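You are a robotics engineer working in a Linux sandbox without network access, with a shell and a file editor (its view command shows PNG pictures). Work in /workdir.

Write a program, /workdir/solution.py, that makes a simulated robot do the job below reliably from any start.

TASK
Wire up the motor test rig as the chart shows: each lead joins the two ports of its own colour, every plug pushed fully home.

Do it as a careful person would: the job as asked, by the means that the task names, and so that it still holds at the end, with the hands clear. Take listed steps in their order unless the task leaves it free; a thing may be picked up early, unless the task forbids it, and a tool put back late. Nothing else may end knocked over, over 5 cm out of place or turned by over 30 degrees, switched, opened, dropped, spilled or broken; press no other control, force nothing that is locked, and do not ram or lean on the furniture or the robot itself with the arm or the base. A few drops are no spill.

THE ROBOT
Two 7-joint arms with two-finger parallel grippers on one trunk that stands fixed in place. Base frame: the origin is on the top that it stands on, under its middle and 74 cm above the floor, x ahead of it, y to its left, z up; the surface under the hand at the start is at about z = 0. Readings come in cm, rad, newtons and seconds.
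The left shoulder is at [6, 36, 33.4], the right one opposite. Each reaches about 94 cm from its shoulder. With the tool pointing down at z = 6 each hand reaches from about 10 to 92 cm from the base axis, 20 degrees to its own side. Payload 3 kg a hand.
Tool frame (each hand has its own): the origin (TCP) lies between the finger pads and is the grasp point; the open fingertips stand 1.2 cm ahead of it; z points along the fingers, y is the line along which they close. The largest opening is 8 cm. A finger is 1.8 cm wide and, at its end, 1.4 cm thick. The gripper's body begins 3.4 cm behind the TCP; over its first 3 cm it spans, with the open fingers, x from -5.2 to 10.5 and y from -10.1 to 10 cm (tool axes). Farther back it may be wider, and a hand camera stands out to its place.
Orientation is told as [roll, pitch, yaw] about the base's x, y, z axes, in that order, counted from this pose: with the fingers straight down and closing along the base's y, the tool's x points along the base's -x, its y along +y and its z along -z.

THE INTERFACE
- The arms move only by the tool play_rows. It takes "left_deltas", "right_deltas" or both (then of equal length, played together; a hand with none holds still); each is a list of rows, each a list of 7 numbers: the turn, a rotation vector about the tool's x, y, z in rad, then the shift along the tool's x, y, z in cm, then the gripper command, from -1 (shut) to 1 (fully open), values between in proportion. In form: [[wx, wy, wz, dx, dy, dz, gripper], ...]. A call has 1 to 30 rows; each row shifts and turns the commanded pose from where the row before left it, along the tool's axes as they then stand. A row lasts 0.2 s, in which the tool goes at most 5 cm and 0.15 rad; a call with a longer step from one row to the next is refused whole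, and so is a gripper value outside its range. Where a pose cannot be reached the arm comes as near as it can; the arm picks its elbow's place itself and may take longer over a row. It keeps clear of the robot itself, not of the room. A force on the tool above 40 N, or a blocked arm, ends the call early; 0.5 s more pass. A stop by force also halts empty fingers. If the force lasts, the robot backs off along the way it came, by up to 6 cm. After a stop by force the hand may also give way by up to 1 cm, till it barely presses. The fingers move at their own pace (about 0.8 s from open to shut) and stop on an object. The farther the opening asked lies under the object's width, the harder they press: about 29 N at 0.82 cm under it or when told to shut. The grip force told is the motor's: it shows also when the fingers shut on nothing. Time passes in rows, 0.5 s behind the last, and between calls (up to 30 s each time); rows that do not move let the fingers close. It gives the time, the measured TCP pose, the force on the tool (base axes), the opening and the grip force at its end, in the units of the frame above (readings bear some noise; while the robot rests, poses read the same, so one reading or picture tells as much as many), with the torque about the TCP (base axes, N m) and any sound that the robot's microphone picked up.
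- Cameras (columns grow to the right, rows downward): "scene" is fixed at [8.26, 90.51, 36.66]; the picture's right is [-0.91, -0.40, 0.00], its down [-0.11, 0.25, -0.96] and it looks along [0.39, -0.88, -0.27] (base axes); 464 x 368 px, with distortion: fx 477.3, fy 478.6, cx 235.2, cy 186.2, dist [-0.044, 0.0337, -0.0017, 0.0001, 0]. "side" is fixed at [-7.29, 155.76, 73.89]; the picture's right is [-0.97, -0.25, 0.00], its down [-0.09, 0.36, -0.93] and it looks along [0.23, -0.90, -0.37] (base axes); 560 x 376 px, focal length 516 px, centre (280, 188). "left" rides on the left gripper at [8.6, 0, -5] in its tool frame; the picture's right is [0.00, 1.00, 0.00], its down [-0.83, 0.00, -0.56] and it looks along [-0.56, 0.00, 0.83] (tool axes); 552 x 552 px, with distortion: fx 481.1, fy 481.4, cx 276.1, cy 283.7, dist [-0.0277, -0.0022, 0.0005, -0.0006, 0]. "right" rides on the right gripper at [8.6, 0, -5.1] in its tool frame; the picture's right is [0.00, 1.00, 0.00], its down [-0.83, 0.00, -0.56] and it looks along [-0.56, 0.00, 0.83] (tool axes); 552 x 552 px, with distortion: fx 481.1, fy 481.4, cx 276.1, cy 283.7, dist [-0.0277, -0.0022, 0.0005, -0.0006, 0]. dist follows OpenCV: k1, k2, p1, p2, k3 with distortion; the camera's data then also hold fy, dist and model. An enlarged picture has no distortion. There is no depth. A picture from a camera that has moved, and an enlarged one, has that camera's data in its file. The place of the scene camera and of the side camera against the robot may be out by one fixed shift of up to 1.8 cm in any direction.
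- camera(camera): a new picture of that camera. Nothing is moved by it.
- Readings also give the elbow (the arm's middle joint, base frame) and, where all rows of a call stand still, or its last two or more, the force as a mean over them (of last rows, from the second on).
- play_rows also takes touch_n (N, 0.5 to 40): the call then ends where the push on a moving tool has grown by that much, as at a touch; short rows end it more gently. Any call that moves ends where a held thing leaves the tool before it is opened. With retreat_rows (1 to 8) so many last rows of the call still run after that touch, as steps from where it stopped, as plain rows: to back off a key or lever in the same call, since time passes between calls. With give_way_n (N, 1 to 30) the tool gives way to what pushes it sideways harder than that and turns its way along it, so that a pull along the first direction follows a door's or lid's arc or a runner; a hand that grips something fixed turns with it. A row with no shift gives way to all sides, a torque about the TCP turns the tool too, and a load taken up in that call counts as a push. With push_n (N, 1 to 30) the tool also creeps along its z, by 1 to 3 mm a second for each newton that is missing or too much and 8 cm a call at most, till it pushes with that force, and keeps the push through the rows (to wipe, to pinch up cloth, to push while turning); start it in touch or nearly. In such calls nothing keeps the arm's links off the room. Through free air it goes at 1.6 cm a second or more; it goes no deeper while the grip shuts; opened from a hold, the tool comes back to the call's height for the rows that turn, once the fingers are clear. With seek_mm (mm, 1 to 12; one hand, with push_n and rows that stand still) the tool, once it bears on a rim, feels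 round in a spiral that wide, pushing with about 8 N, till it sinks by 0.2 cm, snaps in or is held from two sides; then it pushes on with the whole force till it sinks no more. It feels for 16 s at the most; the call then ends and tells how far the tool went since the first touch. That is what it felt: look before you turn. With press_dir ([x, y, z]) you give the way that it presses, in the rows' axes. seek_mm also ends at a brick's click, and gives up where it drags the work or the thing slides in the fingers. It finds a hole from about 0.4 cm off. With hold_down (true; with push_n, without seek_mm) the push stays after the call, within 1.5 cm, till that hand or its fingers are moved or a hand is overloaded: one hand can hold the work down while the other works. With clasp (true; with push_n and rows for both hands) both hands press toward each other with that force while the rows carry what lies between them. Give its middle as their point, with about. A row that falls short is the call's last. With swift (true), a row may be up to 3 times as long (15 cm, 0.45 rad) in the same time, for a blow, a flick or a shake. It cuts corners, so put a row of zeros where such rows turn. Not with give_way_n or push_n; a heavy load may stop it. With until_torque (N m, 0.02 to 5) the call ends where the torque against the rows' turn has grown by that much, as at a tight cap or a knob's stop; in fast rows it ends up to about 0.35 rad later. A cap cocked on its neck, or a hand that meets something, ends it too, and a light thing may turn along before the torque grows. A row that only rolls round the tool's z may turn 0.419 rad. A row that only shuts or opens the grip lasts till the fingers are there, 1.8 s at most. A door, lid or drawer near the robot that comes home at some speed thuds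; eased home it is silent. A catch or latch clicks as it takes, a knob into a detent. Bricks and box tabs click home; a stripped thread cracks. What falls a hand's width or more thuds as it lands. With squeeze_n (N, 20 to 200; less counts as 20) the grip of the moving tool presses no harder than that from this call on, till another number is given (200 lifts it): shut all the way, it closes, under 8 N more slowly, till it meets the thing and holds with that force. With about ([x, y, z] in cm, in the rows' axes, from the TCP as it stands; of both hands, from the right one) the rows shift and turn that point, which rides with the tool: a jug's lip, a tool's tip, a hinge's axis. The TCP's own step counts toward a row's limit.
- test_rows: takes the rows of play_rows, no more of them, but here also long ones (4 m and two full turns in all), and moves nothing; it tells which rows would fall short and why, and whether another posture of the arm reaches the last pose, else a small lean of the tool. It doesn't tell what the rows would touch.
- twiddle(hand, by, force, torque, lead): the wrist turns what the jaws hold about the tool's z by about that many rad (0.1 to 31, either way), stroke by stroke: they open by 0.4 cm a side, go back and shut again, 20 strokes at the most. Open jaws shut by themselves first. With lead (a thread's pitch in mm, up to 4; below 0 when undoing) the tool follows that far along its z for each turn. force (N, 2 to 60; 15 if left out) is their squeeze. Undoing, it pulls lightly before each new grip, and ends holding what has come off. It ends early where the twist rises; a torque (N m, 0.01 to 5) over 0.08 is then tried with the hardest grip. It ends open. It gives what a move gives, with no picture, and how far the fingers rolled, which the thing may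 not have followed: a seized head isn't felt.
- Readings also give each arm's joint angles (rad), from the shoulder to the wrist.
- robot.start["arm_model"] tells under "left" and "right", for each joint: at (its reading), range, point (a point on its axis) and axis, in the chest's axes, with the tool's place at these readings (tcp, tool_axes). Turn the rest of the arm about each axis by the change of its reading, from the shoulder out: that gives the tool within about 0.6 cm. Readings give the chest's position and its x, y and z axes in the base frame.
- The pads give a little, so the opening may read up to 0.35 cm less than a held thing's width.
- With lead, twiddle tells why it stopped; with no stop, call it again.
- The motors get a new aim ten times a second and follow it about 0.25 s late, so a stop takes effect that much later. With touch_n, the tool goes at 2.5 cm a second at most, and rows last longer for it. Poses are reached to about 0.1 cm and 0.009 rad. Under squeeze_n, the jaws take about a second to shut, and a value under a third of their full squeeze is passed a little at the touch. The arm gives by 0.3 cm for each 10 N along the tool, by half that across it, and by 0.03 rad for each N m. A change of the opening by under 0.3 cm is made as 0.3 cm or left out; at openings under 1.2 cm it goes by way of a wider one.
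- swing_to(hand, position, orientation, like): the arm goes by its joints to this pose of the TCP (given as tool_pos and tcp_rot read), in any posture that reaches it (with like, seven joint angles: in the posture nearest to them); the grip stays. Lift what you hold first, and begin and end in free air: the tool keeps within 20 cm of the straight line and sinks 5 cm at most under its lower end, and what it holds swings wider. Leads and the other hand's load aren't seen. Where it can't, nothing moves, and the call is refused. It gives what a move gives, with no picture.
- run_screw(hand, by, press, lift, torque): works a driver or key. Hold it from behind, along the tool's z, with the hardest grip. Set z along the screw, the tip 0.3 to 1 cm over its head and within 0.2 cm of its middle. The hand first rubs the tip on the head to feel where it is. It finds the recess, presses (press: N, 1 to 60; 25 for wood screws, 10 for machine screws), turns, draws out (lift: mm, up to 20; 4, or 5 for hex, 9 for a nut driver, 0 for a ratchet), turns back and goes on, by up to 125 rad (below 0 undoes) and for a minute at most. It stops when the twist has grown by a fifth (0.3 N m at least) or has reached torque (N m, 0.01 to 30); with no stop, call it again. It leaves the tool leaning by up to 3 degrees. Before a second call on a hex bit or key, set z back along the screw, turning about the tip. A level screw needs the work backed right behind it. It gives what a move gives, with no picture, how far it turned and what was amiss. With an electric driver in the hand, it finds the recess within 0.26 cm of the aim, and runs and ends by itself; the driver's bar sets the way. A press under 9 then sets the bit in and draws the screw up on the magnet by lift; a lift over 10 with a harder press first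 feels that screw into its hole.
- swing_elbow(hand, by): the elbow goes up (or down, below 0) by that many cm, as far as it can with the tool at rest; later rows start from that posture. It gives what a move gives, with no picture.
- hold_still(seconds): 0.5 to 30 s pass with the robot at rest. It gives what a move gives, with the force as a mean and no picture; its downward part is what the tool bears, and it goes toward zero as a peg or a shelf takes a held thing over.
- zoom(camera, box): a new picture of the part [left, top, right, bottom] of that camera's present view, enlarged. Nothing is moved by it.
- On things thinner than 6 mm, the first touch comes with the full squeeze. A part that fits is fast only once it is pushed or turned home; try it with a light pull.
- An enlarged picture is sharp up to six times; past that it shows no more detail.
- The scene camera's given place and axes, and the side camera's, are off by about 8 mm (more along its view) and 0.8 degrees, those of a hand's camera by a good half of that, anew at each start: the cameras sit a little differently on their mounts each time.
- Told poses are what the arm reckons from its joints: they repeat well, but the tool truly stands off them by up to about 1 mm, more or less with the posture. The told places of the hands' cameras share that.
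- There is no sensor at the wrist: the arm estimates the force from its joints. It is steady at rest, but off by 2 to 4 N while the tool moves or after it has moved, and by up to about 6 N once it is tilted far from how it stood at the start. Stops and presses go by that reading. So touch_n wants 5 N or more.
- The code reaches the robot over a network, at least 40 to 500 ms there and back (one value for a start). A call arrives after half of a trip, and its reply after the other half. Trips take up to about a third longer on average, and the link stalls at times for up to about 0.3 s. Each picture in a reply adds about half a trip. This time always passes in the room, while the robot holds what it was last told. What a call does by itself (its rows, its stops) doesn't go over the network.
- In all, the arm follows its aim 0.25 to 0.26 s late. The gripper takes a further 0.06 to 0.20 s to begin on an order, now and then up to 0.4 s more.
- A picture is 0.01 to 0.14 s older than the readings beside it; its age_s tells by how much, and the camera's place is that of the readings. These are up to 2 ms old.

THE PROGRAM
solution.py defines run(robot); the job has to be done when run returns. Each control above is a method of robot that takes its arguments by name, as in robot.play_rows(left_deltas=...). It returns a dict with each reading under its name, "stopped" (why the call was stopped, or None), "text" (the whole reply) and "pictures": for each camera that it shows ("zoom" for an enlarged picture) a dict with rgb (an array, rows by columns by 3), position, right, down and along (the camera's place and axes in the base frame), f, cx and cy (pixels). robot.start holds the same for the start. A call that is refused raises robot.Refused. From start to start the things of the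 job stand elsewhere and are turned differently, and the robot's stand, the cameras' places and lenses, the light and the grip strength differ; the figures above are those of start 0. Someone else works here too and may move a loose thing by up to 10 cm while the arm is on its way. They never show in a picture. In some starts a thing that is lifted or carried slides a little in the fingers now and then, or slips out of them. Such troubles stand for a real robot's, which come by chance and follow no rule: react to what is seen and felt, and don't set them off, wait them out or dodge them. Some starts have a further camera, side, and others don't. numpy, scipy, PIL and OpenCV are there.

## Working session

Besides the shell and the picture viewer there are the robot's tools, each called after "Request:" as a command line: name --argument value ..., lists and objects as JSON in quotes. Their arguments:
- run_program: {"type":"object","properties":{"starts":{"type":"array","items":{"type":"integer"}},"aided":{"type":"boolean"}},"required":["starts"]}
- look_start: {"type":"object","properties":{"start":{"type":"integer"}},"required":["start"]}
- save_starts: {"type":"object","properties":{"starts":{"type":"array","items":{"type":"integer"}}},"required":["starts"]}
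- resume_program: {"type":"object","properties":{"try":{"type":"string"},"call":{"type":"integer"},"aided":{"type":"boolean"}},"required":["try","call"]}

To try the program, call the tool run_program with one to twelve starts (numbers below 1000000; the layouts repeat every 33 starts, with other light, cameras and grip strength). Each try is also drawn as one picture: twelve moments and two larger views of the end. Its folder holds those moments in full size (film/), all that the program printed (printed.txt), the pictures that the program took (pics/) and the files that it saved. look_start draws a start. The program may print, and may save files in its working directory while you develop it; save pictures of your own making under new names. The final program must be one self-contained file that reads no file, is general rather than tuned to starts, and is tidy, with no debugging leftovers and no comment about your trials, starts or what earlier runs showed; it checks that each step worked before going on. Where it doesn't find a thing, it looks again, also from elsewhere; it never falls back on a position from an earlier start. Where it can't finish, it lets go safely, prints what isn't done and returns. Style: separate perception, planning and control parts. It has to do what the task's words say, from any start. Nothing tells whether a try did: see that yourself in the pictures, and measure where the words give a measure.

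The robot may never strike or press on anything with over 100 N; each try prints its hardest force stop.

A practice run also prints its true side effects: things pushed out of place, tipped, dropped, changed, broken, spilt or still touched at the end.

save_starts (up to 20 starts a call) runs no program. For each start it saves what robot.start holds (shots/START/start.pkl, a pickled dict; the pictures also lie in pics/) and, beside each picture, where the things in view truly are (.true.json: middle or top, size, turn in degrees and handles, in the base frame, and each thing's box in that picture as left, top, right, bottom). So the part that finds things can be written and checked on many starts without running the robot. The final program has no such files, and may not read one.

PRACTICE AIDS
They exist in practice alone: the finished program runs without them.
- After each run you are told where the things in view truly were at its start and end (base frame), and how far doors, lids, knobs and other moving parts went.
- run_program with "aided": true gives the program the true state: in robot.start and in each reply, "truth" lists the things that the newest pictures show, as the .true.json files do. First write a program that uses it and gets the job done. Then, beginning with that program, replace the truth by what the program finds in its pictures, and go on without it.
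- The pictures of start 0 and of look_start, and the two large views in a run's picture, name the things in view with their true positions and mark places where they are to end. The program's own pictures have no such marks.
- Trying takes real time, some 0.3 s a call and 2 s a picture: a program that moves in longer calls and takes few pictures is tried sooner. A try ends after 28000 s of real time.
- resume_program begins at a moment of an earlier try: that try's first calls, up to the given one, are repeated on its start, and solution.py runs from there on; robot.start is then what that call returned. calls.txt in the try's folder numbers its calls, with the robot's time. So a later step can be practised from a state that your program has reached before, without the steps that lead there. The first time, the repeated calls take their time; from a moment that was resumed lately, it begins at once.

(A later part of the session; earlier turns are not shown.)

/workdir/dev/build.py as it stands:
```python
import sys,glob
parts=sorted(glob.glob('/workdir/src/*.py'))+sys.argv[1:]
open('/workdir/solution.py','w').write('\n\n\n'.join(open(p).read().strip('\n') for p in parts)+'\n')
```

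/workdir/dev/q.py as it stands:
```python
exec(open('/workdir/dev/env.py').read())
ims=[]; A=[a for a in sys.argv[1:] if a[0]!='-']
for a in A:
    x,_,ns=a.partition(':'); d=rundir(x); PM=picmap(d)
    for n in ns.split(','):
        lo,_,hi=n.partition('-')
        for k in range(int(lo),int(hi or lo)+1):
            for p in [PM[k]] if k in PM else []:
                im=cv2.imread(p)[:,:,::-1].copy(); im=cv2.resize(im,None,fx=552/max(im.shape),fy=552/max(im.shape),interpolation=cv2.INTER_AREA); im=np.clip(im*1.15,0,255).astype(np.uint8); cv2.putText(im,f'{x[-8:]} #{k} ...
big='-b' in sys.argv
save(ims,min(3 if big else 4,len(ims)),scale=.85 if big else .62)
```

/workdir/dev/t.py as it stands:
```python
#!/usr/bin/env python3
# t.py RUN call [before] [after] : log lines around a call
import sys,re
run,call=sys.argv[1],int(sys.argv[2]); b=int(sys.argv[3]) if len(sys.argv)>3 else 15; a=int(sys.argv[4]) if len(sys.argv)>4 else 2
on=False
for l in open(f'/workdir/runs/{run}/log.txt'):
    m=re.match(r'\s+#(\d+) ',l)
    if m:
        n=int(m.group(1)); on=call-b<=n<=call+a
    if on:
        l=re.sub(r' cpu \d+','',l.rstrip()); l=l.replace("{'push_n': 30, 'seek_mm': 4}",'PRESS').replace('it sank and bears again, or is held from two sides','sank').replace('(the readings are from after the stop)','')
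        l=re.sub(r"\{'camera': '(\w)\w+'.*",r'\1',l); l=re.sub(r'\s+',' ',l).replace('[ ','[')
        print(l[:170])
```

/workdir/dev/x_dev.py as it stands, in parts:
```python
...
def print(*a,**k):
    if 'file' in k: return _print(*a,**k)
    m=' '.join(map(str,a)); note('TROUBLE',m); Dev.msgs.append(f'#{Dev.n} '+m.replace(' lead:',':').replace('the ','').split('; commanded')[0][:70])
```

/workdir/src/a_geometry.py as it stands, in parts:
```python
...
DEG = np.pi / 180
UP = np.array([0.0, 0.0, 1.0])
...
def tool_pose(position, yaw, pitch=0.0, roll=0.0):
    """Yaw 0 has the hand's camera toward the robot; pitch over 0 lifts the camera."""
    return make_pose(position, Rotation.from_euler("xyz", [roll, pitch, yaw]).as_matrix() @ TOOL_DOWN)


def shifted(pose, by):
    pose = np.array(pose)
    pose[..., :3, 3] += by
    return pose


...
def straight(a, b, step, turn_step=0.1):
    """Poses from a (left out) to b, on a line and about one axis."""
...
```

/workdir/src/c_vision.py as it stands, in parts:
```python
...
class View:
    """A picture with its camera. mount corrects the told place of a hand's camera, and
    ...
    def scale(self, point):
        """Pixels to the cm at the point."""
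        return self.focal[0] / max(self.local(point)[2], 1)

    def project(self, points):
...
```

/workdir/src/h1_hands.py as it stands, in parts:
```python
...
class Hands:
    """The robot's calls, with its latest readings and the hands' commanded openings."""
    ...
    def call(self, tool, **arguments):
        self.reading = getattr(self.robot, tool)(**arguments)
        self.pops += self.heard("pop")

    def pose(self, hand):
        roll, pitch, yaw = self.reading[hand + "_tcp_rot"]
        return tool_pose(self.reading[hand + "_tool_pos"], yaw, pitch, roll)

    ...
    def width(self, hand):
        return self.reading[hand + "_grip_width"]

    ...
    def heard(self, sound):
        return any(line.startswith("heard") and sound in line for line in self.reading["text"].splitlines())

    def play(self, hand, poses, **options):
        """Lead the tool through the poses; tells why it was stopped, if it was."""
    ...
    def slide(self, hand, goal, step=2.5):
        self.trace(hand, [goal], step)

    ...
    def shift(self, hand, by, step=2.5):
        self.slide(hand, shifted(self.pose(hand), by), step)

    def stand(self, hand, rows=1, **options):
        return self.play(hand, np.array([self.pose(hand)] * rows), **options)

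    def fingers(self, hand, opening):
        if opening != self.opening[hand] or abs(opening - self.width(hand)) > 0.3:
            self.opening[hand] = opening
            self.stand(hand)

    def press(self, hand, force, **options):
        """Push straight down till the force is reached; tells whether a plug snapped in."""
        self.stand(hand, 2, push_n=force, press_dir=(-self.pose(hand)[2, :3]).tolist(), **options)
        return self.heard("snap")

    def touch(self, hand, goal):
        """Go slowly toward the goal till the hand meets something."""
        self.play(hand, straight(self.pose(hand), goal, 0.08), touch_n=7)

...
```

Request:
run_program --starts '[0,4,8]'

```text
start 0: the program ran to its end; ended at 198 s after 147 calls; force stops 0; side effects: orange lead a is still touched; picture: runs/052_start0/film.png
truly, at the start (base frame, cm): red lead middle [49.9, 33.1, 0.3]; red plug middle [45.2, 26.7, 0.6], turned 162.0 degrees; red plug middle [49.3, 25.2, 0.6], turned 162.0 degrees; black lead middle [37.0, 29.1, 0.3]; black plug middle [32.7, 22.3, 0.6], turned 165.0 degrees; black plug middle [37.0, 21.1, 0.6], turned 166.0 degrees; blue lead middle [42.1, -22.8, 0.3]; yellow lead middle [35.1, -25.2, 0.3]; yellow plug middle [30.8, -18.5, 0.6], turned -162.0 degrees; yellow plug middle [35.0, -17.2, 0.6], turned -162.0 degrees; orange lead middle [27.0, -19.9, 0.3]; orange plug middle [20.6, -15.2, 0.6], turned -140.0 degrees; orange plug middle [24.0, -12.4, 0.6], turned -140.0 degrees; white lead middle [23.7, 34.5, 0.3]; white plug middle [21.5, 27.1, 0.6], turned -129.0 degrees; white plug middle [25.9, 27.1, 0.6], turned -163.0 degrees
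truly, at the end (base frame, cm): red lead middle [49.9, 33.1, 0.3]; red plug middle [45.2, 26.7, 0.6], turned 162.0 degrees; red plug middle [49.3, 25.2, 0.6], turned 162.0 degrees; black lead middle [37.0, 29.1, 0.3]; black plug middle [32.7, 22.3, 0.6], turned 165.0 degrees; black plug middle [37.0, 21.1, 0.6], turned 166.0 degrees; blue plug middle [39.4, -15.3, 0.6], turned -174.0 degrees; yellow lead middle [35.1, -25.2, 0.3]; yellow plug middle [30.8, -18.5, 0.6], turned -162.0 degrees; yellow plug middle [35.0, -17.2, 0.6], turned -162.0 degrees; orange lead middle [34.2, 0.1, 5.6]; orange plug middle [34.8, -5.5, 5.4], turned -90.0 degrees; orange plug middle [24.9, 0.2, 1.1], turned 122.0 degrees; white lead middle [23.7, 34.5, 0.3]; white plug middle [21.5, 27.1, 0.6], turned -129.0 degrees; white plug middle [25.9, 27.1, 0.6], turned -163.0 degrees

start 4: the program ran to its end; ended at 208 s after 140 calls; force stops 0; side effects: orange lead a is still touched; picture: runs/052_start4/film.png
truly, at the start (base frame, cm): red lead middle [39.4, 29.4, 0.3]; red plug middle [40.5, 21.6, 0.6], turned -153.0 degrees; red plug middle [44.6, 23.4, 0.6], turned -153.0 degrees; black lead middle [31.4, 32.9, 0.3]; black plug middle [29.5, 25.1, 0.6], turned -176.0 degrees; black plug middle [33.9, 25.3, 0.6], turned -175.0 degrees; blue lead middle [55.3, -20.6, 0.3]; blue plug middle [50.1, -14.4, 0.6], turned -154.0 degrees; blue plug middle [54.1, -12.6, 0.6], turned -154.0 degrees; yellow lead middle [39.1, -27.3, 0.3]; yellow plug middle [33.7, -21.5, 0.6], turned -152.0 degrees; yellow plug middle [37.6, -19.5, 0.6], turned -152.0 degrees; orange lead middle [22.4, -19.0, 0.3]; orange plug middle [18.3, -12.2, 0.6], turned -163.0 degrees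; orange plug middle [22.6, -11.1, 0.6], turned -163.0 degrees; white lead middle [18.7, 20.8, 0.3]
truly, at the end (base frame, cm): red lead middle [39.4, 29.4, 0.3]; red plug middle [40.5, 21.6, 0.6], turned -153.0 degrees; red plug middle [44.6, 23.4, 0.6], turned -153.0 degrees; black lead middle [31.4, 32.9, 0.3]; black plug middle [29.5, 25.1, 0.6], turned -176.0 degrees; black plug middle [33.9, 25.3, 0.6], turned -175.0 degrees; blue lead middle [55.3, -20.6, 0.3]; blue plug middle [50.1, -14.4, 0.6], turned -154.0 degrees; blue plug middle [54.1, -12.6, 0.6], turned -154.0 degrees; yellow lead middle [39.1, -27.3, 0.3]; orange lead middle [33.3, 0.4, 5.4]; orange plug middle [34.9, -5.5, 5.6], turned -45.0 degrees; orange plug middle [24.0, 0.2, 0.8], turned 127.0 degrees; white lead middle [18.7, 20.8, 0.3]; white plug middle [17.4, 13.1, 0.6], turned -123.0 degrees; white plug middle [21.7, 13.6, 0.6], turned -157.0 degrees

start 8: the program ran to its end; ended at 143 s after 97 calls; force stops 0; side effects: orange lead a is still touched; picture: runs/052_start8/film.png
truly, at the start (base frame, cm): red lead middle [44.4, 34.8, 0.3]; red plug middle [40.0, 28.2, 0.6], turned 165.0 degrees; red plug middle [44.2, 26.8, 0.6], turned 165.0 degrees; black lead middle [32.8, 34.2, 0.3]; black plug middle [31.6, 26.3, 0.6], turned -171.0 degrees; black plug middle [36.0, 26.9, 0.6], turned -170.0 degrees; blue lead middle [50.8, -24.5, 0.3]; blue plug middle [48.4, -16.9, 0.6], turned -145.0 degrees; yellow lead middle [35.7, -29.1, 0.3]; yellow plug middle [31.1, -22.6, 0.6], turned -159.0 degrees; yellow plug middle [35.3, -21.1, 0.6], turned -159.0 degrees; orange lead middle [23.7, -19.5, 0.3]; orange plug middle [17.4, -14.5, 0.6], turned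 -142.0 degrees; orange plug middle [21.0, -12.0, 0.6], turned -143.0 degrees; white lead middle [25.6, 26.9, 0.3]; white plug middle [19.2, 22.5, 0.6], turned -169.0 degrees
truly, at the end (base frame, cm): red lead middle [44.4, 34.8, 0.3]; red plug middle [40.0, 28.2, 0.6], turned 165.0 degrees; red plug middle [44.2, 26.8, 0.6], turned 165.0 degrees; black lead middle [32.8, 34.2, 0.3]; black plug middle [31.6, 26.3, 0.6], turned -171.0 degrees; black plug middle [36.0, 26.9, 0.6], turned -170.0 degrees; blue lead middle [50.8, -24.5, 0.3]; blue plug middle [48.4, -16.9, 0.6], turned -145.0 degrees; yellow lead middle [35.7, -29.1, 0.3]; yellow plug middle [31.1, -22.6, 0.6], turned -159.0 degrees; yellow plug middle [35.3, -21.1, 0.6], turned -159.0 degrees; orange lead middle [33.6, 0.2, 5.6]; orange plug middle [34.9, -5.4, 5.6], turned -85.0 degrees; orange plug middle [24.3, -0.4, 0.9], turned 126.0 degrees; white lead middle [25.6, 26.9, 0.3]; white plug middle [19.2, 22.5, 0.6], turned -169.0 degrees
```

```bash
cd /workdir && for s in 0 4 8; do d=$(ls -dt runs/*_start$s | head -1); echo $d; grep -e OUT -e Error -e Trouble $d/log.txt | cut -c5-200; done
```

```text
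runs/052_start0
r t5 x0.26 z3.68 d[0.01 0.02] (0,0) SNAP 1.10:3 0.92:6 0.66:4 0.59:6 0.52:9 0.49:10 0.35:12 0.34:16 -0.05:9 lat[ 1. -3.]
r t7 x0.35 z3.61 d[ 0.   -0.01] (3,0) SNAP 1.12:1 0.92:5 0.64:3 0.60:5 0.55:7 0.50:10 0.41:13 0.10:8 lat[-0. -1.]
r t7 x0.33 z3.59 d[ 0.02 -0.  ] (-3,0) SNAP 1.04:4 0.94:8 0.70:7 0.70:13 0.70:16 0.61:20 0.53:20 0.46:23 -0.00:12 lat[-6.  4.]
r t9 x0.37 z3.61 d[ 0. -0.] (6,0) no 1.19:3 0.93:4 0.63:3 0.61:5 0.61:12 0.60:14 0.56:18 0.52:20 0.47:23 0.42:27 lat[2. 5.]
note('OUT',out[-1]); H.shift(hand,2.2*UP,.3)
raise Trouble(f"the {hand} hand did not get there ({stopped or 'out of reach'})")
_path>.Trouble: the right hand did not get there (out of reach)
runs/052_start4
r t3 x0.22 z3.75 d[0.06 0.1 ] (0,0) SNAP 1.11:3 0.77:2 0.67:7 0.64:9 0.62:11 0.57:15 0.38:11 0.34:15 -0.08:10 lat[-2.  0.]
r t5 x0.30 z3.65 d[0.05 0.1 ] (3,0) SNAP 1.04:3 0.72:4 0.62:7 0.58:8 0.52:12 0.46:15 0.17:8 lat[ 2. -0.]
r t6 x0.36 z3.56 d[0.05 0.11] (-3,0) SNAP 1.10:5 0.79:3 0.79:8 0.74:13 0.64:14 0.61:15 0.20:6 lat[-3.  2.]
r t8 x0.49 z3.58 d[0.04 0.07] (6,0) no 1.05:7 0.85:6 0.72:8 0.71:12 0.71:18 0.71:20 0.69:25 lat[2. 6.]
note('OUT',out[-1]); H.shift(hand,2.2*UP,.3)
raise Trouble(f"the {hand} hand did not get there ({stopped or 'out of reach'})")
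_path>.Trouble: the right hand did not get there (out of reach)
runs/052_start8
r t1 x0.22 z3.67 d[ 0.01 -0.01] (0,0) no 1.14:4 0.83:5 0.80:9 0.80:14 0.78:16 0.71:21 0.70:24 0.58:24 lat[1. 5.]
note('OUT',out[-1]); H.shift(hand,2.2*UP,.3)
raise Trouble(f"the {hand} hand did not get there ({stopped or 'out of reach'})")
_path>.Trouble: the right hand did not get there (out of reach)
```

```bash
cd /workdir && grep 'hold orange' runs/052_start*/log.txt | cut -c1-130; cat > dev/x_e7.py <<'E'
np.set_printoptions(suppress=True)
def run(robot):
    H=Hands(robot); H.opening['right']=0
    def show(t): print(t,H.reading['right_tool_pos'],np.round(np.array(H.reading['right_tcp_rot'])/DEG,1),np.round(H.reading['right_ft_force']),H.width('right'),H.heard('snap'))
    H.fingers('right',1.7); show('open')
    H.slide('right',tool_pose((39.85,7.10,5.45),-120*DEG),.3); show('up')
    H.fingers('right',0); show('shut')
    H.press('right',30,seek_mm=4); show('press')
E
python3 dev/build.py dev/x_e7.py
```

```text
runs/052_start0/log.txt:   fit 3 hold orange tip [0.21 0.05 3.73] tilt [ 4. -0.] abs 0 moved [ 0.03  0.05 -0.02] [ 0.07 -0.  ] rol
runs/052_start0/log.txt:   fit 4 hold orange tip [0.26 0.08 3.68] tilt [5. 0.] abs 0 moved [ 0.    0.08 -0.04] [0.02 0.  ] roll 0 
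runs/052_start0/log.txt:   fit 5 hold orange tip [0.35 0.07 3.61] tilt [ 7. -0.] abs 0 moved [ 0.    0.09 -0.06] [ 0.04 -0.01] rol
runs/052_start0/log.txt:   fit 6 hold orange tip [0.33 0.07 3.59] tilt [ 7. -0.] abs 0 moved [-0.04  0.09 -0.03] [ 0.01 -0.01] rol
runs/052_start0/log.txt:   fit 7 hold orange tip [0.37 0.07 3.61] tilt [ 9. -0.] abs 0 moved [-0.03  0.07  0.03] [ 0.03 -0.  ] rol
runs/052_start4/log.txt:   fit 3 hold orange tip [ 0.2  -0.04  3.66] tilt [ 3. -0.] abs 0 moved [ 0.06 -0.02 -0.09] [ 0.05 -0.  ] 
runs/052_start4/log.txt:   fit 4 hold orange tip [ 0.22 -0.02  3.75] tilt [3. 0.] abs 0 moved [ 0.   -0.03  0.09] [0.   0.01] roll
runs/052_start4/log.txt:   fit 5 hold orange tip [ 0.3  -0.06  3.65] tilt [5. 0.] abs 0 moved [-0.   -0.06 -0.09] [0.03 0.  ] roll
runs/052_start4/log.txt:   fit 6 hold orange tip [ 0.36 -0.06  3.56] tilt [ 6. -0.] abs 0 moved [ 0.04 -0.05 -0.09] [ 0.01 -0.  ] 
runs/052_start4/log.txt:   fit 7 hold orange tip [ 0.49 -0.03  3.58] tilt [8. 0.] abs 0 moved [ 0.01 -0.04  0.05] [0.04 0.  ] roll
runs/052_start8/log.txt:   fit 3 hold orange tip [ 0.01 -0.06  3.64] tilt [-2.  0.] abs 0 moved [ 0.09 -0.07 -0.11] [-0.03  0.  ] 
runs/052_start8/log.txt:   fit 4 hold orange tip [0.22 0.05 3.67] tilt [1. 0.] abs 0 moved [0.09 0.03 0.03] [0.04 0.01] roll 0 fit
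```

Request:
resume_program --try "048_start4" --call 503

```text
start 4: the program ran to its end; ended at 916 s after 4 calls; force stops 0; side effects: black lead b is still touched; black lead is still touched; blue lead is still touched; picture: runs/053_start4/film.png
truly, at the start (base frame, cm): red lead middle [39.4, 29.4, 0.3]; red plug middle [40.5, 21.6, 0.6], turned -153.0 degrees; red plug middle [44.6, 23.4, 0.6], turned -153.0 degrees; black lead middle [31.4, 32.9, 0.3]; black plug middle [29.5, 25.1, 0.6], turned -176.0 degrees; black plug middle [33.9, 25.3, 0.6], turned -175.0 degrees; blue lead middle [55.3, -20.6, 0.3]; blue plug middle [50.1, -14.4, 0.6], turned -154.0 degrees; blue plug middle [54.1, -12.6, 0.6], turned -154.0 degrees; yellow lead middle [39.1, -27.3, 0.3]; yellow plug middle [33.7, -21.5, 0.6], turned -152.0 degrees; yellow plug middle [37.6, -19.5, 0.6], turned -152.0 degrees; orange lead middle [22.4, -19.0, 0.3]; orange plug middle [18.3, -12.2, 0.6], turned -163.0 degrees; orange plug middle [22.6, -11.1, 0.6], turned -163.0 degrees; white lead middle [18.7, 20.8, 0.3]
truly, at the end (base frame, cm): red lead middle [39.4, 29.4, 0.3]; red plug middle [40.5, 21.6, 0.6], turned -155.0 degrees; red plug middle [44.6, 23.4, 0.6], turned -154.0 degrees; black lead middle [34.6, 11.6, 5.8]; black plug middle [29.2, 15.5, 4.0], turned -90.0 degrees; black plug middle [39.8, 7.0, 3.9], turned -74.0 degrees; orange plug middle [34.9, 0.3, 3.7], turned 73.0 degrees; white lead middle [30.3, 6.6, 7.6]; white plug middle [32.9, 3.6, 3.9], turned 94.0 degrees; white plug middle [27.4, 3.3, 3.4], turned 90.0 degrees; wiring chart middle [61.2, 13.9, 13.3], turned -92.0 degrees; slipper spring middle [31.5, 43.0, 0.7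], turned -90.0 degrees; stripped gear middle [24.0, 43.0, 0.9], turned -90.0 degrees; scrap tray middle [43.5, 46.5, 1.1], turned -90.0 degrees
open [39.99, 7.22, 5.3] [   0.    -4.1 -120.1] [-1.  2.  2.] 1.75 False
up [39.81, 7.13, 5.41] [  -0.1    0.1 -120.1] [-0.  1. -1.] 1.75 False
shut [39.86, 7.11, 5.43] [   0.1    0.1 -120.1] [ 3.  1. -1.] 1.04 False
press [39.87, 7.16, 4.85] [   1.4   -0.9 -119.5] [ 0. -1. -1.] 1.04 False
```

```bash
cd /workdir && cat > dev/x_e7.py <<'E'
np.set_printoptions(suppress=True)
def run(robot):
    H=Hands(robot); H.opening['right']=0
    def show(t): print(t,H.reading['right_tool_pos'],np.round(np.array(H.reading['right_tcp_rot'])/DEG,1),np.round(H.reading['right_ft_force']),np.round(H.reading['right_moment'],2),'snap'*H.heard('snap'))
    H.fingers('right',1.7)
    H.slide('right',tool_pose((39.85,7.10,5.45),-120*DEG),.3); H.stand('right',3); show('up')
    H.fingers('right',0); H.stand('right',3); show('shut')
    for i in range(10):
        H.call('play_rows',right_deltas=[[0,0,0,0,0,.15,-1]]+[[0,0,0,0,0,0,-1]]*2); show(i)
        if H.heard('snap') or H.reading['right_ft_force'][2]>32: break
    ims=[]
    for cam in ('scene','left','side'):
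        try:
            P=np.array((39.8,6.9,4.)); v=View(robot.camera(camera=cam)['pictures'][cam]); c=v.project(P); h=max(v.scale(P)*4,20)
            ims.append(cv2.resize(robot.zoom(camera=cam,box=[int(x) for x in np.r_[c-h,c+h]])['pictures']['zoom']['rgb'],(450,450)))
        except robot.Refused: pass
    ims.append(cv2.resize(robot.zoom(camera='right',box=[156,300,396,540])['pictures']['zoom']['rgb'],(450,450)))
    cv2.imwrite('exp.png',np.hstack(ims)[:,:,::-1])
E
python3 dev/build.py dev/x_e7.py
```

```text
(no output)
```

Request:
resume_program --try "048_start4" --call 503

```text
start 4: the program ran to its end; ended at 924 s after 22 calls; force stops 0; side effects: black lead b is still touched; black lead is still touched; blue lead is still touched; picture: runs/054_start4/film.png
truly, at the start (base frame, cm): red lead middle [39.4, 29.4, 0.3]; red plug middle [40.5, 21.6, 0.6], turned -153.0 degrees; red plug middle [44.6, 23.4, 0.6], turned -153.0 degrees; black lead middle [31.4, 32.9, 0.3]; black plug middle [29.5, 25.1, 0.6], turned -176.0 degrees; black plug middle [33.9, 25.3, 0.6], turned -175.0 degrees; blue lead middle [55.3, -20.6, 0.3]; blue plug middle [50.1, -14.4, 0.6], turned -154.0 degrees; blue plug middle [54.1, -12.6, 0.6], turned -154.0 degrees; yellow lead middle [39.1, -27.3, 0.3]; yellow plug middle [33.7, -21.5, 0.6], turned -152.0 degrees; yellow plug middle [37.6, -19.5, 0.6], turned -152.0 degrees; orange lead middle [22.4, -19.0, 0.3]; orange plug middle [18.3, -12.2, 0.6], turned -163.0 degrees; orange plug middle [22.6, -11.1, 0.6], turned -163.0 degrees; white lead middle [18.7, 20.8, 0.3]
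truly, at the end (base frame, cm): red lead middle [39.4, 29.4, 0.3]; red plug middle [40.5, 21.6, 0.6], turned -155.0 degrees; red plug middle [44.6, 23.4, 0.6], turned -154.0 degrees; black lead middle [34.8, 11.6, 6.0]; black plug middle [29.2, 15.5, 4.0], turned -91.0 degrees; black plug middle [39.9, 7.0, 4.1], turned -75.0 degrees; yellow plug middle [37.7, 0.3, 3.7], turned 166.0 degrees; white lead middle [30.3, 6.6, 7.6]; white plug middle [32.9, 3.6, 3.9], turned 94.0 degrees; white plug middle [27.4, 3.3, 3.4], turned 90.0 degrees; wiring chart middle [61.2, 13.9, 13.3], turned -92.0 degrees; slipper spring middle [31.5, 43.0, 0.7], turned -90.0 degrees; stripped gear middle [24.0, 43.0, 0.9], turned -90.0 degrees; scrap tray middle [43.5, 46.5, 1.1], turned -90.0 degrees
up [39.81, 7.15, 5.41] [  -0.1    0.1 -120. ] [-0.  1. -1.] [-0.18  0.    0.01] 
shut [39.89, 7.1, 5.42] [   0.1    0.1 -120.1] [1. 0. 0.] [-0.17 -0.16  0.02] 
0 [39.9, 7.11, 5.38] [   0.    0. -120.] [-1. -1.  6.] [-0.16 -0.09  0.05] 
1 [39.87, 7.12, 5.34] [   0.    0. -120.] [-1. -2.  8.] [-0.16 -0.04  0.02] 
2 [39.88, 7.12, 5.3] [   0.    0. -120.] [-2. -2. 11.] [-0.22  0.05  0.02] 
3 [39.91, 7.12, 5.27] [   0.    0. -120.] [-2. -3. 13.] [-0.22  0.05  0.02] 
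4 [39.93, 7.13, 5.25] [   0.    0. -120.] [-3. -3. 15.] [-0.31  0.07  0.05] 
5 [39.92, 7.13, 5.23] [   0.1    0.1 -120. ] [-2. -3. 17.] [-0.32  0.03  0.05] 
6 [39.92, 7.15, 5.19] [   0.1    0.1 -120. ] [-3. -5. 20.] [-0.29  0.    0.06] 
7 [39.94, 7.18, 5.16] [   0.1    0.3 -120. ] [-4. -5. 24.] [-0.31 -0.01  0.07] 
8 [39.96, 7.21, 5.08] [   0.1    0.3 -120. ] [-4. -6. 26.] [-0.33 -0.03  0.04] 
9 [39.96, 7.21, 5.08] [   0.1    0.3 -120. ] [-6. -6. 29.] [-0.36 -0.01  0.05]
```

View /workdir/runs/054_start4/exp.png

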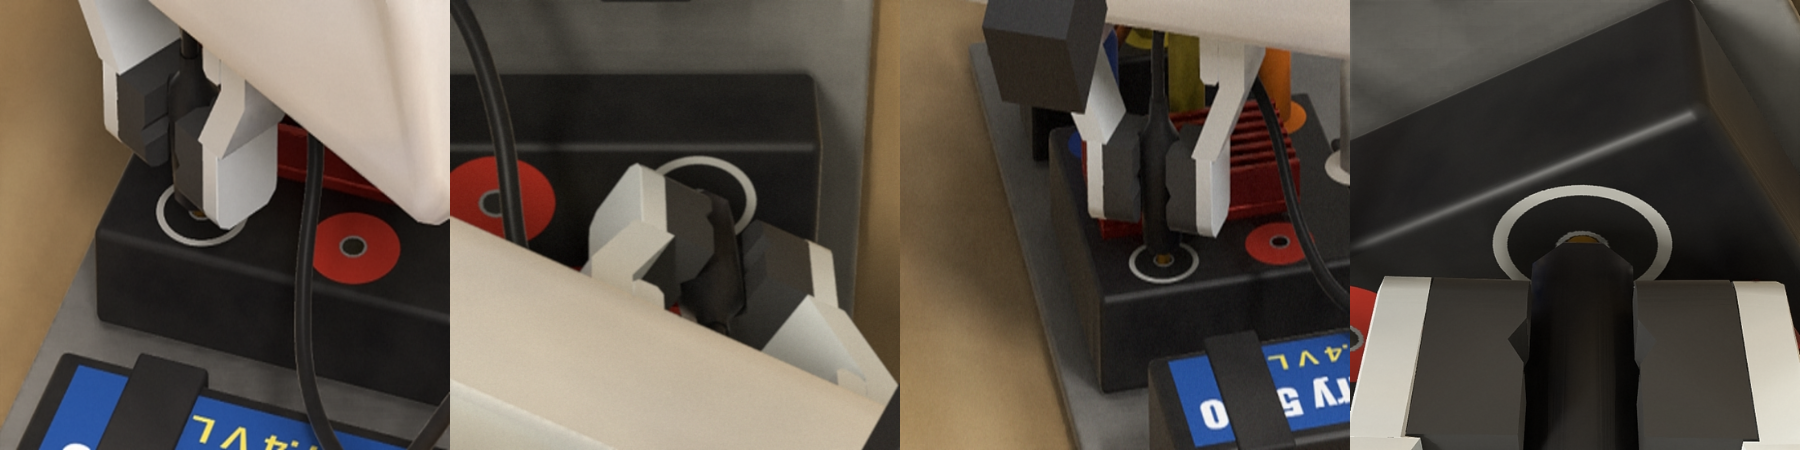

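```bash
cd /workdir && cat > dev/x_e7.py <<'E'
np.set_printoptions(suppress=True)
def run(robot):
    H=Hands(robot); H.opening['right']=0; T=tool_pose((39.85,7.10,5.45),-120*DEG)
    def show(t): print(t,H.reading['right_tool_pos'],np.round(H.reading['right_ft_force']),H.width('right'),'snap'*H.heard('snap'),(H.reading['stopped'] or '')[:40]); return H.heard('snap')
    def reset():
        H.call('play_rows',right_deltas=[[0,0,0,0,0,0,-1]]*2,push_n=3,seek_mm=1) if 0 else None
        H.opening['right']=0; H.play('right',straight(H.pose('right'),shifted(H.pose('right'),2.2*UP),.3)); H.play('right',straight(H.pose('right'),shifted(T,1.5*UP),.3))
        H.touch('right',shifted(H.pose('right'),-3*UP)); H.fingers('right',1.7); H.play('right',straight(H.pose('right'),T,.3)); H.fingers('right',0)
    def rows(R,**k): H.call('play_rows',right_deltas=[[*r,0,0,0,H.opening['right']/4-1] for r in np.array(R).round(5).tolist()],about=[0,0,3.2],**k)
    H.fingers('right',1.7); H.slide('right',T,.3); H.fingers('right',0)
    tw=[(0,0,.12)]*3+[(0,0,-.12)]*6+[(0,0,.12)]*3
    a=np.arange(0,13)*np.pi/6; c=np.c_[np.cos(a),np.sin(a),0*a]*3*DEG; wob=np.diff(np.vstack([[0,0,0],c,[0,0,0]]),axis=0)
    for name,R,k in (('twist',tw,dict(push_n=25)),('wobble',wob,dict(push_n=25)),('plain',[(0,0,0)]*12,dict(push_n=30)),('gwtwist',tw,dict(push_n=25,give_way_n=2)),('both',np.array(wob)+np.array(tw+[(0,0,0)]*2),dict(push_n=25))):
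        for i in range(3):
            rows(R,**k)
            if show(f'{name}{i}'): break
        reset()
    H.fingers('right',1.7); H.shift('right',1.45*UP,.3); H.fingers('right',.7); show('neck')
    for i in range(2):
        rows([(0,0,0)]*12,push_n=30)
        if show('shoulder'): break
E
python3 dev/build.py dev/x_e7.py
```

```text
(no output)
```

Request:
resume_program --try "048_start4" --call 503

```text
start 4: the program ran to its end; ended at 1031 s after 54 calls; force stops 5, the hardest at 40 N; side effects: rig is still touched; picture: runs/055_start4/film.png
truly, at the start (base frame, cm): red lead middle [39.4, 29.4, 0.3]; red plug middle [40.5, 21.6, 0.6], turned -153.0 degrees; red plug middle [44.6, 23.4, 0.6], turned -153.0 degrees; black lead middle [31.4, 32.9, 0.3]; black plug middle [29.5, 25.1, 0.6], turned -176.0 degrees; black plug middle [33.9, 25.3, 0.6], turned -175.0 degrees; blue lead middle [55.3, -20.6, 0.3]; blue plug middle [50.1, -14.4, 0.6], turned -154.0 degrees; blue plug middle [54.1, -12.6, 0.6], turned -154.0 degrees; yellow lead middle [39.1, -27.3, 0.3]; yellow plug middle [33.7, -21.5, 0.6], turned -152.0 degrees; yellow plug middle [37.6, -19.5, 0.6], turned -152.0 degrees; orange lead middle [22.4, -19.0, 0.3]; orange plug middle [18.3, -12.2, 0.6], turned -163.0 degrees; orange plug middle [22.6, -11.1, 0.6], turned -163.0 degrees; white lead middle [18.7, 20.8, 0.3]
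truly, at the end (base frame, cm): red lead middle [39.4, 29.4, 0.3]; red plug middle [40.5, 21.6, 0.6], turned -155.0 degrees; red plug middle [44.6, 23.4, 0.6], turned -154.0 degrees; black lead middle [34.4, 14.0, 4.5]; black plug middle [29.2, 15.5, 4.0], turned -91.0 degrees; black plug middle [35.0, 10.5, 1.1], turned -123.0 degrees; blue plug middle [40.5, 0.3, 3.7], turned -179.0 degrees; orange plug middle [34.9, 0.3, 3.7], turned 73.0 degrees; white lead middle [30.3, 6.5, 7.6]; white plug middle [32.9, 3.6, 3.9], turned 93.0 degrees; white plug middle [27.4, 3.3, 3.4], turned 89.0 degrees; wiring chart middle [61.2, 13.9, 13.3], turned -92.0 degrees; slipper spring middle [31.5, 43.0, 0.7], turned -90.0 degrees; stripped gear middle [24.0, 43.0, 0.9], turned -90.0 degrees; scrap tray middle [43.5, 46.5, 1.1], turned -90.0 degrees
twist0 [39.93, 7.18, 4.64] [-3. -4. 21.] 1.04 snap 
wobble0 [39.98, 7.21, 4.83] [ 0. -3. 21.] 1.1  
wobble1 [40.0, 7.25, 4.58] [-1. -6. 25.] 1.06  
wobble2 [39.99, 7.21, 3.94] [-2. -6. 20.] 1.06 snap 
plain0 [39.89, 7.1, 3.95] [-0.  2.  1.] 0.0  stopped in row 4 (right hand): the force
plain1 [39.88, 7.09, 3.94] [-8. -9. 28.] 0.0  
plain2 [39.88, 7.09, 3.94] [ -9. -10.  31.] 0.0  
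gwtwist0 [39.62, 7.37, 3.95] [-7.  8. -1.] 0.84  stopped in row 4 (right hand): the force
gwtwist1 [39.9, 7.1, 3.93] [ 1.  0. -1.] 0.0  stopped in row 3 (right hand): the force
gwtwist2 [40.02, 7.21, 3.95] [ 0.  2. -0.] 0.0  stopped in row 3 (right hand): the force
both0 [40.15, 8.09, 3.94] [-2. 17. 21.] 0.0  
both1 [40.25, 8.54, 3.92] [ 5. 23. 24.] 0.0  
both2 [40.19, 8.64, 3.92] [ 2. 26. 19.] 0.0  
neck [40.0, 6.93, 6.81] [ 1.  2. -2.] 0.8  
shoulder [40.04, 6.99, 5.0] [-6. -8. 30.] 0.8  
shoulder [40.04, 6.99, 5.0] [-6. -8. 30.] 0.8
```

```bash
cd /workdir && dev/t.py 048_start9 716 14 0 | grep -v zoom; echo; dev/t.py 048_start5 536 14 0 | grep -v zoom;  echo; dev/t.py 048_start5 624 15 0 | grep -v zoom; python3 dev/q.py 048_start9:705-716 048_start5:524-536 048_start5:615-626
```

```text
 #702 t1120 swin l [39.57 30.17 24.54] [-29 5 -157] w 1.05 F [0. 1. -1.]
 #703 t1121 swin l [39.66 31.35 23.71] [-39 -13 141] w 1.05 F [0. 1. 2.]
 #704 t1126 play l [29.31 13.18 10.7 ] [0 -4 135] w 1.05 F [0. -0. 0.]
 curl 53
> push_pin_home left red>10 .
 #705 t1131 play l [28.79 13.45 7.54] [0 -5 135] w 1.05 F [-12. 7. 6.]
 #706 t1147 play l [28.25 13.25 7.19] [-2 -5 140] w 1.03 F [-4. 7. 8.] PRESS
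 #707 t1149 play l [29.14 12.97 10.53] [0 -4 135] w 1.03 F [-1. 0. -1.]
> measure_hold left
 fit 64 hold red tip [0.71 -0.04 4.08] tilt [14. -0.] abs 0 moved [0.09 -0.03 0.02] [0.18 -0. ] roll 0 fit 0.88
 #709 t1151 play l [29.42 13.08 7.58] [0 -15 135] w 1.03 F [0. 0. 5.]
 #710 t1158 play l [29.35 12.62 6.62] [-5 -20 137] w 1.03 F [-2. 0. 10.] PRESS sank
 #711 t1160 play l [29.21 13.17 10.41] [0 -14 135] w 1.03 F [0. 1. -1.]
> measure_hold left
 fit 65 hold red tip [1.01 0.07 4.02] tilt [19. 1.] abs 0 moved [0.09 0.04 0.02] [0.08 0.01] roll 0 fit 0.87
 #713 t1164 play l [29.41 13.01 7.49] [0 -19 135] w 1.03 F [0. 1. 0.]
 #714 t1170 play l [29.42 12.68 6.59] [-3 -23 136] w 1.03 F [-2. 1. 9.] PRESS sank
 #715 t1172 play l [29.3 13.15 10.46] [0 -19 135] w 1.03 F [-1. 1. -1.]
> measure_hold left
 fit 66 hold red tip [1.26 0.04 3.89] tilt [23. 0.] abs 0 moved [0.08 0.02 -0.03] [0.08 0.01] roll 0 fit 0.9
TROUBLE red lead: the plug sits badly in the fingers
> recover
> set_down right
> set_down left

 #522 t926 swin l [32.99 31.33 23.13] [40 3 -15] w 1.08 F [-1. -1. -1.]
 #523 t932 play l [29.45 10.63 10.08] [0 -1 -16] w 1.08 F [-1. -1. 0.]
 curl 81
> push_pin_home left black>11 .
 #524 t934 play l [29.3 10.67 6.93] [0 -1 -16] w 1.08 F [-2. -1. -2.]
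 #525 t950 play l [29.65 11.29 5.3 ] [1 1 -20] w 1.02 F [-1. 1. 5.] PRESS sank
 #526 t951 play l [29.3 10.62 10.12] [0 -1 -16] w 1.02 F [-0. -1. -1.]
> measure_hold left
 fit 45 hold black tip [0.58 0.24 3.6 ] tilt [8. -0.] abs 0 moved [0.24 0.24 0.08] [0.13 -0. ] roll 0 fit 0.87
 #528 t956 play l [29.53 10.7 6.96] [0 -8 -16] w 1.02 F [-0. -1. -1.]
 #529 t974 play l [29.51 10.66 6.45] [0 -8 -15] w 1.02 F [1. 3. 9.] PRESS
 #530 t975 play l [29.48 10.58 9.97] [0 -8 -16] w 1.02 F [-1. -0. -0.]
> measure_hold left
 fit 46 hold black tip [0.85 0.2 3.53] tilt [14. 0.] abs 0 moved [0.02 0.2 -0.02] [0.1 0. ] roll 0 fit 0.85
 #532 t980 play l [29.3 10.65 6.99] [0 -14 -16] w 1.02 F [-1. -0. 0.]
 #533 t998 play l [29.61 10.95 6.53] [0 -14 -15] w 1.02 F [-1. 1. 5.] PRESS
 #534 t999 play l [29.47 10.55 10.02] [0 -14 -16] w 1.02 F [0. -2. -1.]
> measure_hold left
 fit 47 hold black tip [0.87 0.2 3.49] tilt [15. -0.] abs 0 moved [-0. 0.2 -0.03] [0.01 -0. ] roll 0 fit 0.83
 #536 t1001 play l [29.23 10.55 10. ] [0 -14 -16] w 1.02 F [-0. -2. -1.] the arm was blocked (arm near the robot's body)
TROUBLE black lead: the left hand did not get there (stopped in row 2 (left hand): the arm was blocked (arm near the robot's body); the commanded pose is now the measured
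> recover
> set_down right
> set_down left

 #609 t1138 play r [29.08 10.54 5.41] [0 0 -179] w 1.74 F [2. 0. 7.]
 #610 t1144 play r [29.16 10.44 5.46] [0 0 -179] w 1.11 F [2. -2. 8.]
 #611 t1147 play r [29.09 10.57 7.8 ] [0 0 -179] w 1.05 F [-1. 3. 1.] heard: pop
 #612 t1150 play r [22.68 4.9 24.55] [0 0 -179] w 1.05 F [1. 0. 1.]
> plug_in right black>11
> lay_down right black>11 .
 #613 t1153 swin r [10.96 20.96 23.3 ] [12 -39 131] w 1.05 F [2. 1. 1.]
 #614 t1158 play r [29.11 10.51 10.4 ] [0 0 135] w 1.05 F [1. 2. 1.]
 curl 135
> push_pin_home right black>11 .
 #615 t1160 play r [29.04 10.5 7.28] [0 0 135] w 1.05 F [2. 0. 7.]
 #616 t1174 play r [29.05 11.15 5.97] [-2 -1 136] w 1.05 F [-2. 0. 9.] PRESS sank
 #617 t1176 play r [29.09 10.5 10.24] [0 0 136] w 1.02 F [1. 4. 1.]
> measure_hold right
 fit 54 hold black tip [-0.77 0.02 3.69] tilt [-15. 0.] abs 90 moved [-0. -0.08 0.03] [-0.01 -0.26] roll 0 fit 0.6
 #619 t1181 play r [28.98 10.74 7.31] [0 15 135] w 1.02 F [-0. 2. 9.]
 #620 t1194 play r [28.77 11.25 6.1 ] [-1 14 135] w 1.02 F [1. 1. 6.] PRESS sank
 #621 t1196 play r [28.97 10.66 10.28] [0 15 136] w 1.02 F [1. 2. -1.]
> measure_hold right
 fit 55 hold black tip [-1.1 -0.03 3.42] tilt [-18. -0.] abs -90 moved [0.02 -0.25 -0.17] [0. -0.05] roll 0 fit 0.57
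 #623 t1201 play r [29.18 10.51 7.26] [0 18 135] w 1.02 F [2. 0. 9.]
 #624 t1208 play r [29.09 10.9 6.07] [-2 17 133] w 1.02 F [2. 2. 1.] PRESS sank
```

View /workdir/dev/a.png

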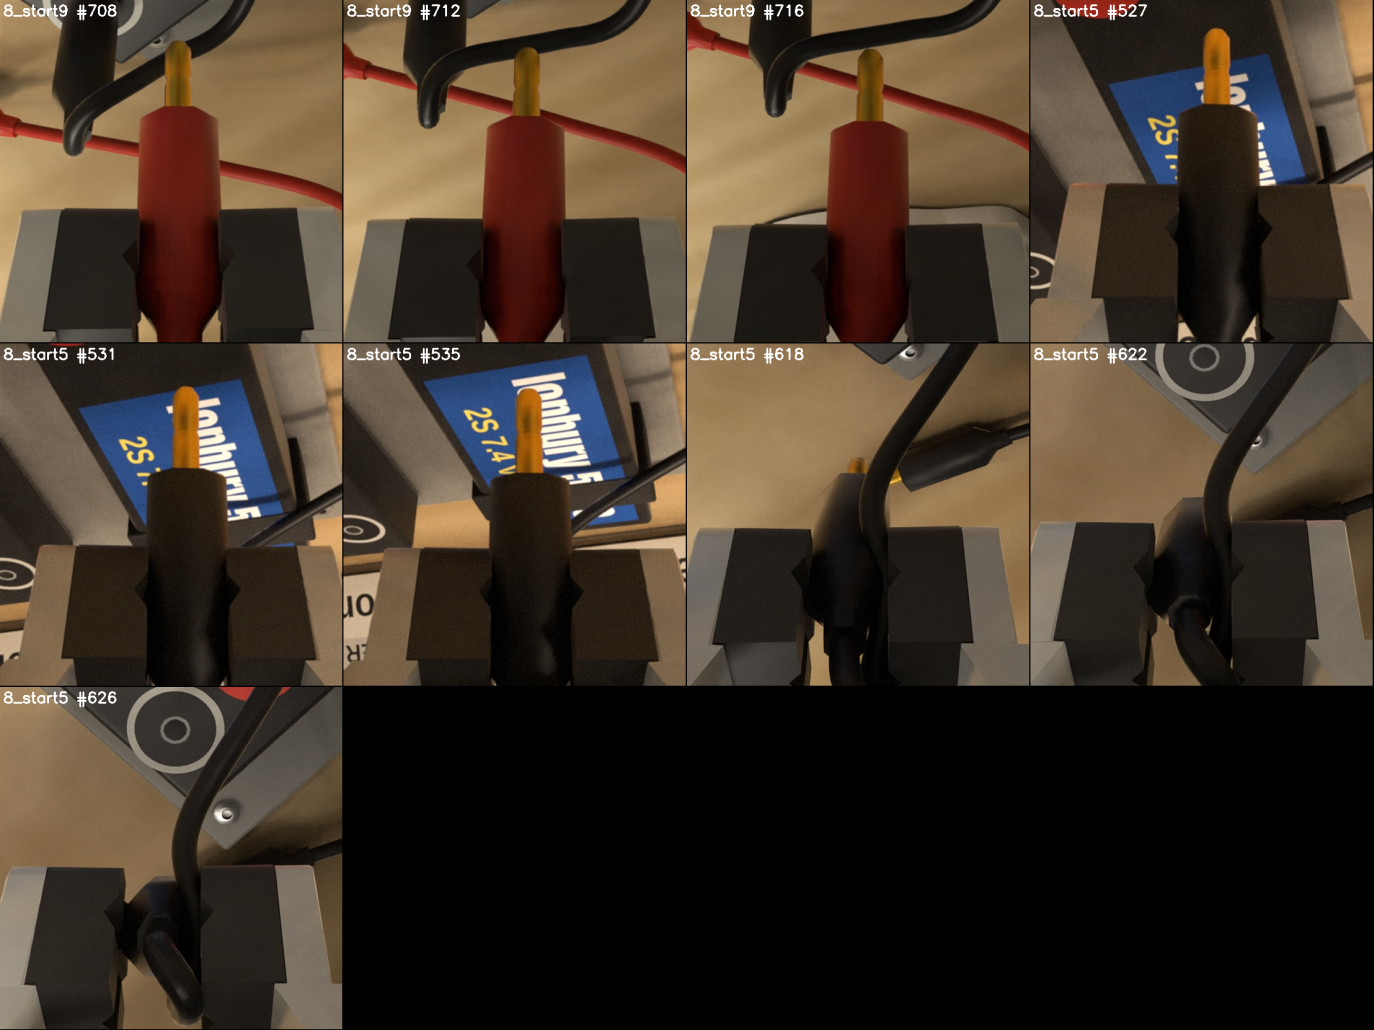

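```bash
cd /workdir && python3 - <<'E'
import re,glob
for d in sorted(glob.glob('runs/048*')):
    Y={'l':[],'r':[]}
    for l in open(d+'/log.txt'):
        if m:=re.match(r"\s+#\d+ zoom \{'camera': '(.)",l): c=m[1]
        if m:=re.search(r'fit \d+ hold (\w)\w+ tip \[(.*?)\]',l): Y[c].append(round(float(m[2].split()[1])*100))
    print(d[-6:],'L',*Y['l'],'\n       R',*Y['r'])
E
dev/t.py 048_start5 522 12 0 | grep -v zoom
```

```text
start0 L -1 9 11 14 9 11 10 -2 
       R 9 9 7 6 10 9 3 6 13 8
start2 L 16 16 4 -12 3 -16 -8 -13 -6 
       R -8 -9 -21 2 -9 -6 -12 -5 -5 -6 0 -1 3 1 -2 5 3
start4 L -6 -7 -5 -2 -1 1 -8 
       R -5 -8 -4 -1 -1 -4 -8 -7 -6 -4 -8
start5 L 12 3 11 11 24 20 20 9 9 20 22 7 24 
       R -8 -11 6 -6 -4 -6 2 -3 -2 -5 -6
start8 L -4 -1 -6 1 -9 
       R -6 -5 -3 -8 -6 -6 4 -2 -3 2 1 -1 3 0 0 3 0
start9 L 17 -10 2 14 -4 7 4 17 12 
       R 11 9 18 10 18 14 14 18 17
 #510 t907 play l [37.03 36.99 44. ] [0 0 -90] w 3.99 F [-2. -0. -0.]
 #511 t910 swin l [39.46 31.02 36.38] [-30 9 -28] w 3.99 F [-0. -1. 0.]
 #512 t912 swin l [42.26 25.49 29.7 ] [-8 60 43] w 3.99 F [-1. -1. 0.]
 fit 43 over black [-1.22 -0.01 1.04] slope 0 moved [-0.22 -0. -0.04] [0.01 -0.03] roll 0 fit 0.72
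 #514 t914 play l [40.05 22.93 27.44] [-10 59 44] w 3.99 F [-2. -1. -0.]
 #515 t915 play l [39.55 22.17 27.01] [-10 59 44] w 3.99 F [-1. -1. -0.]
 #516 t917 play l [39.59 22.17 27.02] [-10 60 44] w 1.08 F [2. -2. 0.]
 #517 t918 play r [38.38 19.73 26.57] [25 -30 53] w 3.0 F [-0. 3. -0.]
 #518 t919 play r [38.64 16.67 30.39] [25 -30 53] w 3.0 F [2. 3. -1.]
 #519 t922 swin r [36.98 -37.07 44. ] [0 0 90] w 3.0 F [0. 3. 2.]
> measure_hold left
 fit 44 hold black tip [0. 0.11 3.55] tilt [1. 0.] abs 0 moved [-0.05 0.1 -0.2 ] [0.02 0.01] roll 0 fit 0.9
> plug_in left black>11
> lay_down left black>11 .
 #521 t924 swin l [29.07 31.6 24. ] [29 24 17] w 1.08 F [-1. -4. -0.]
 #522 t926 swin l [32.99 31.33 23.13] [40 3 -15] w 1.08 F [-1. -1. -1.]
```

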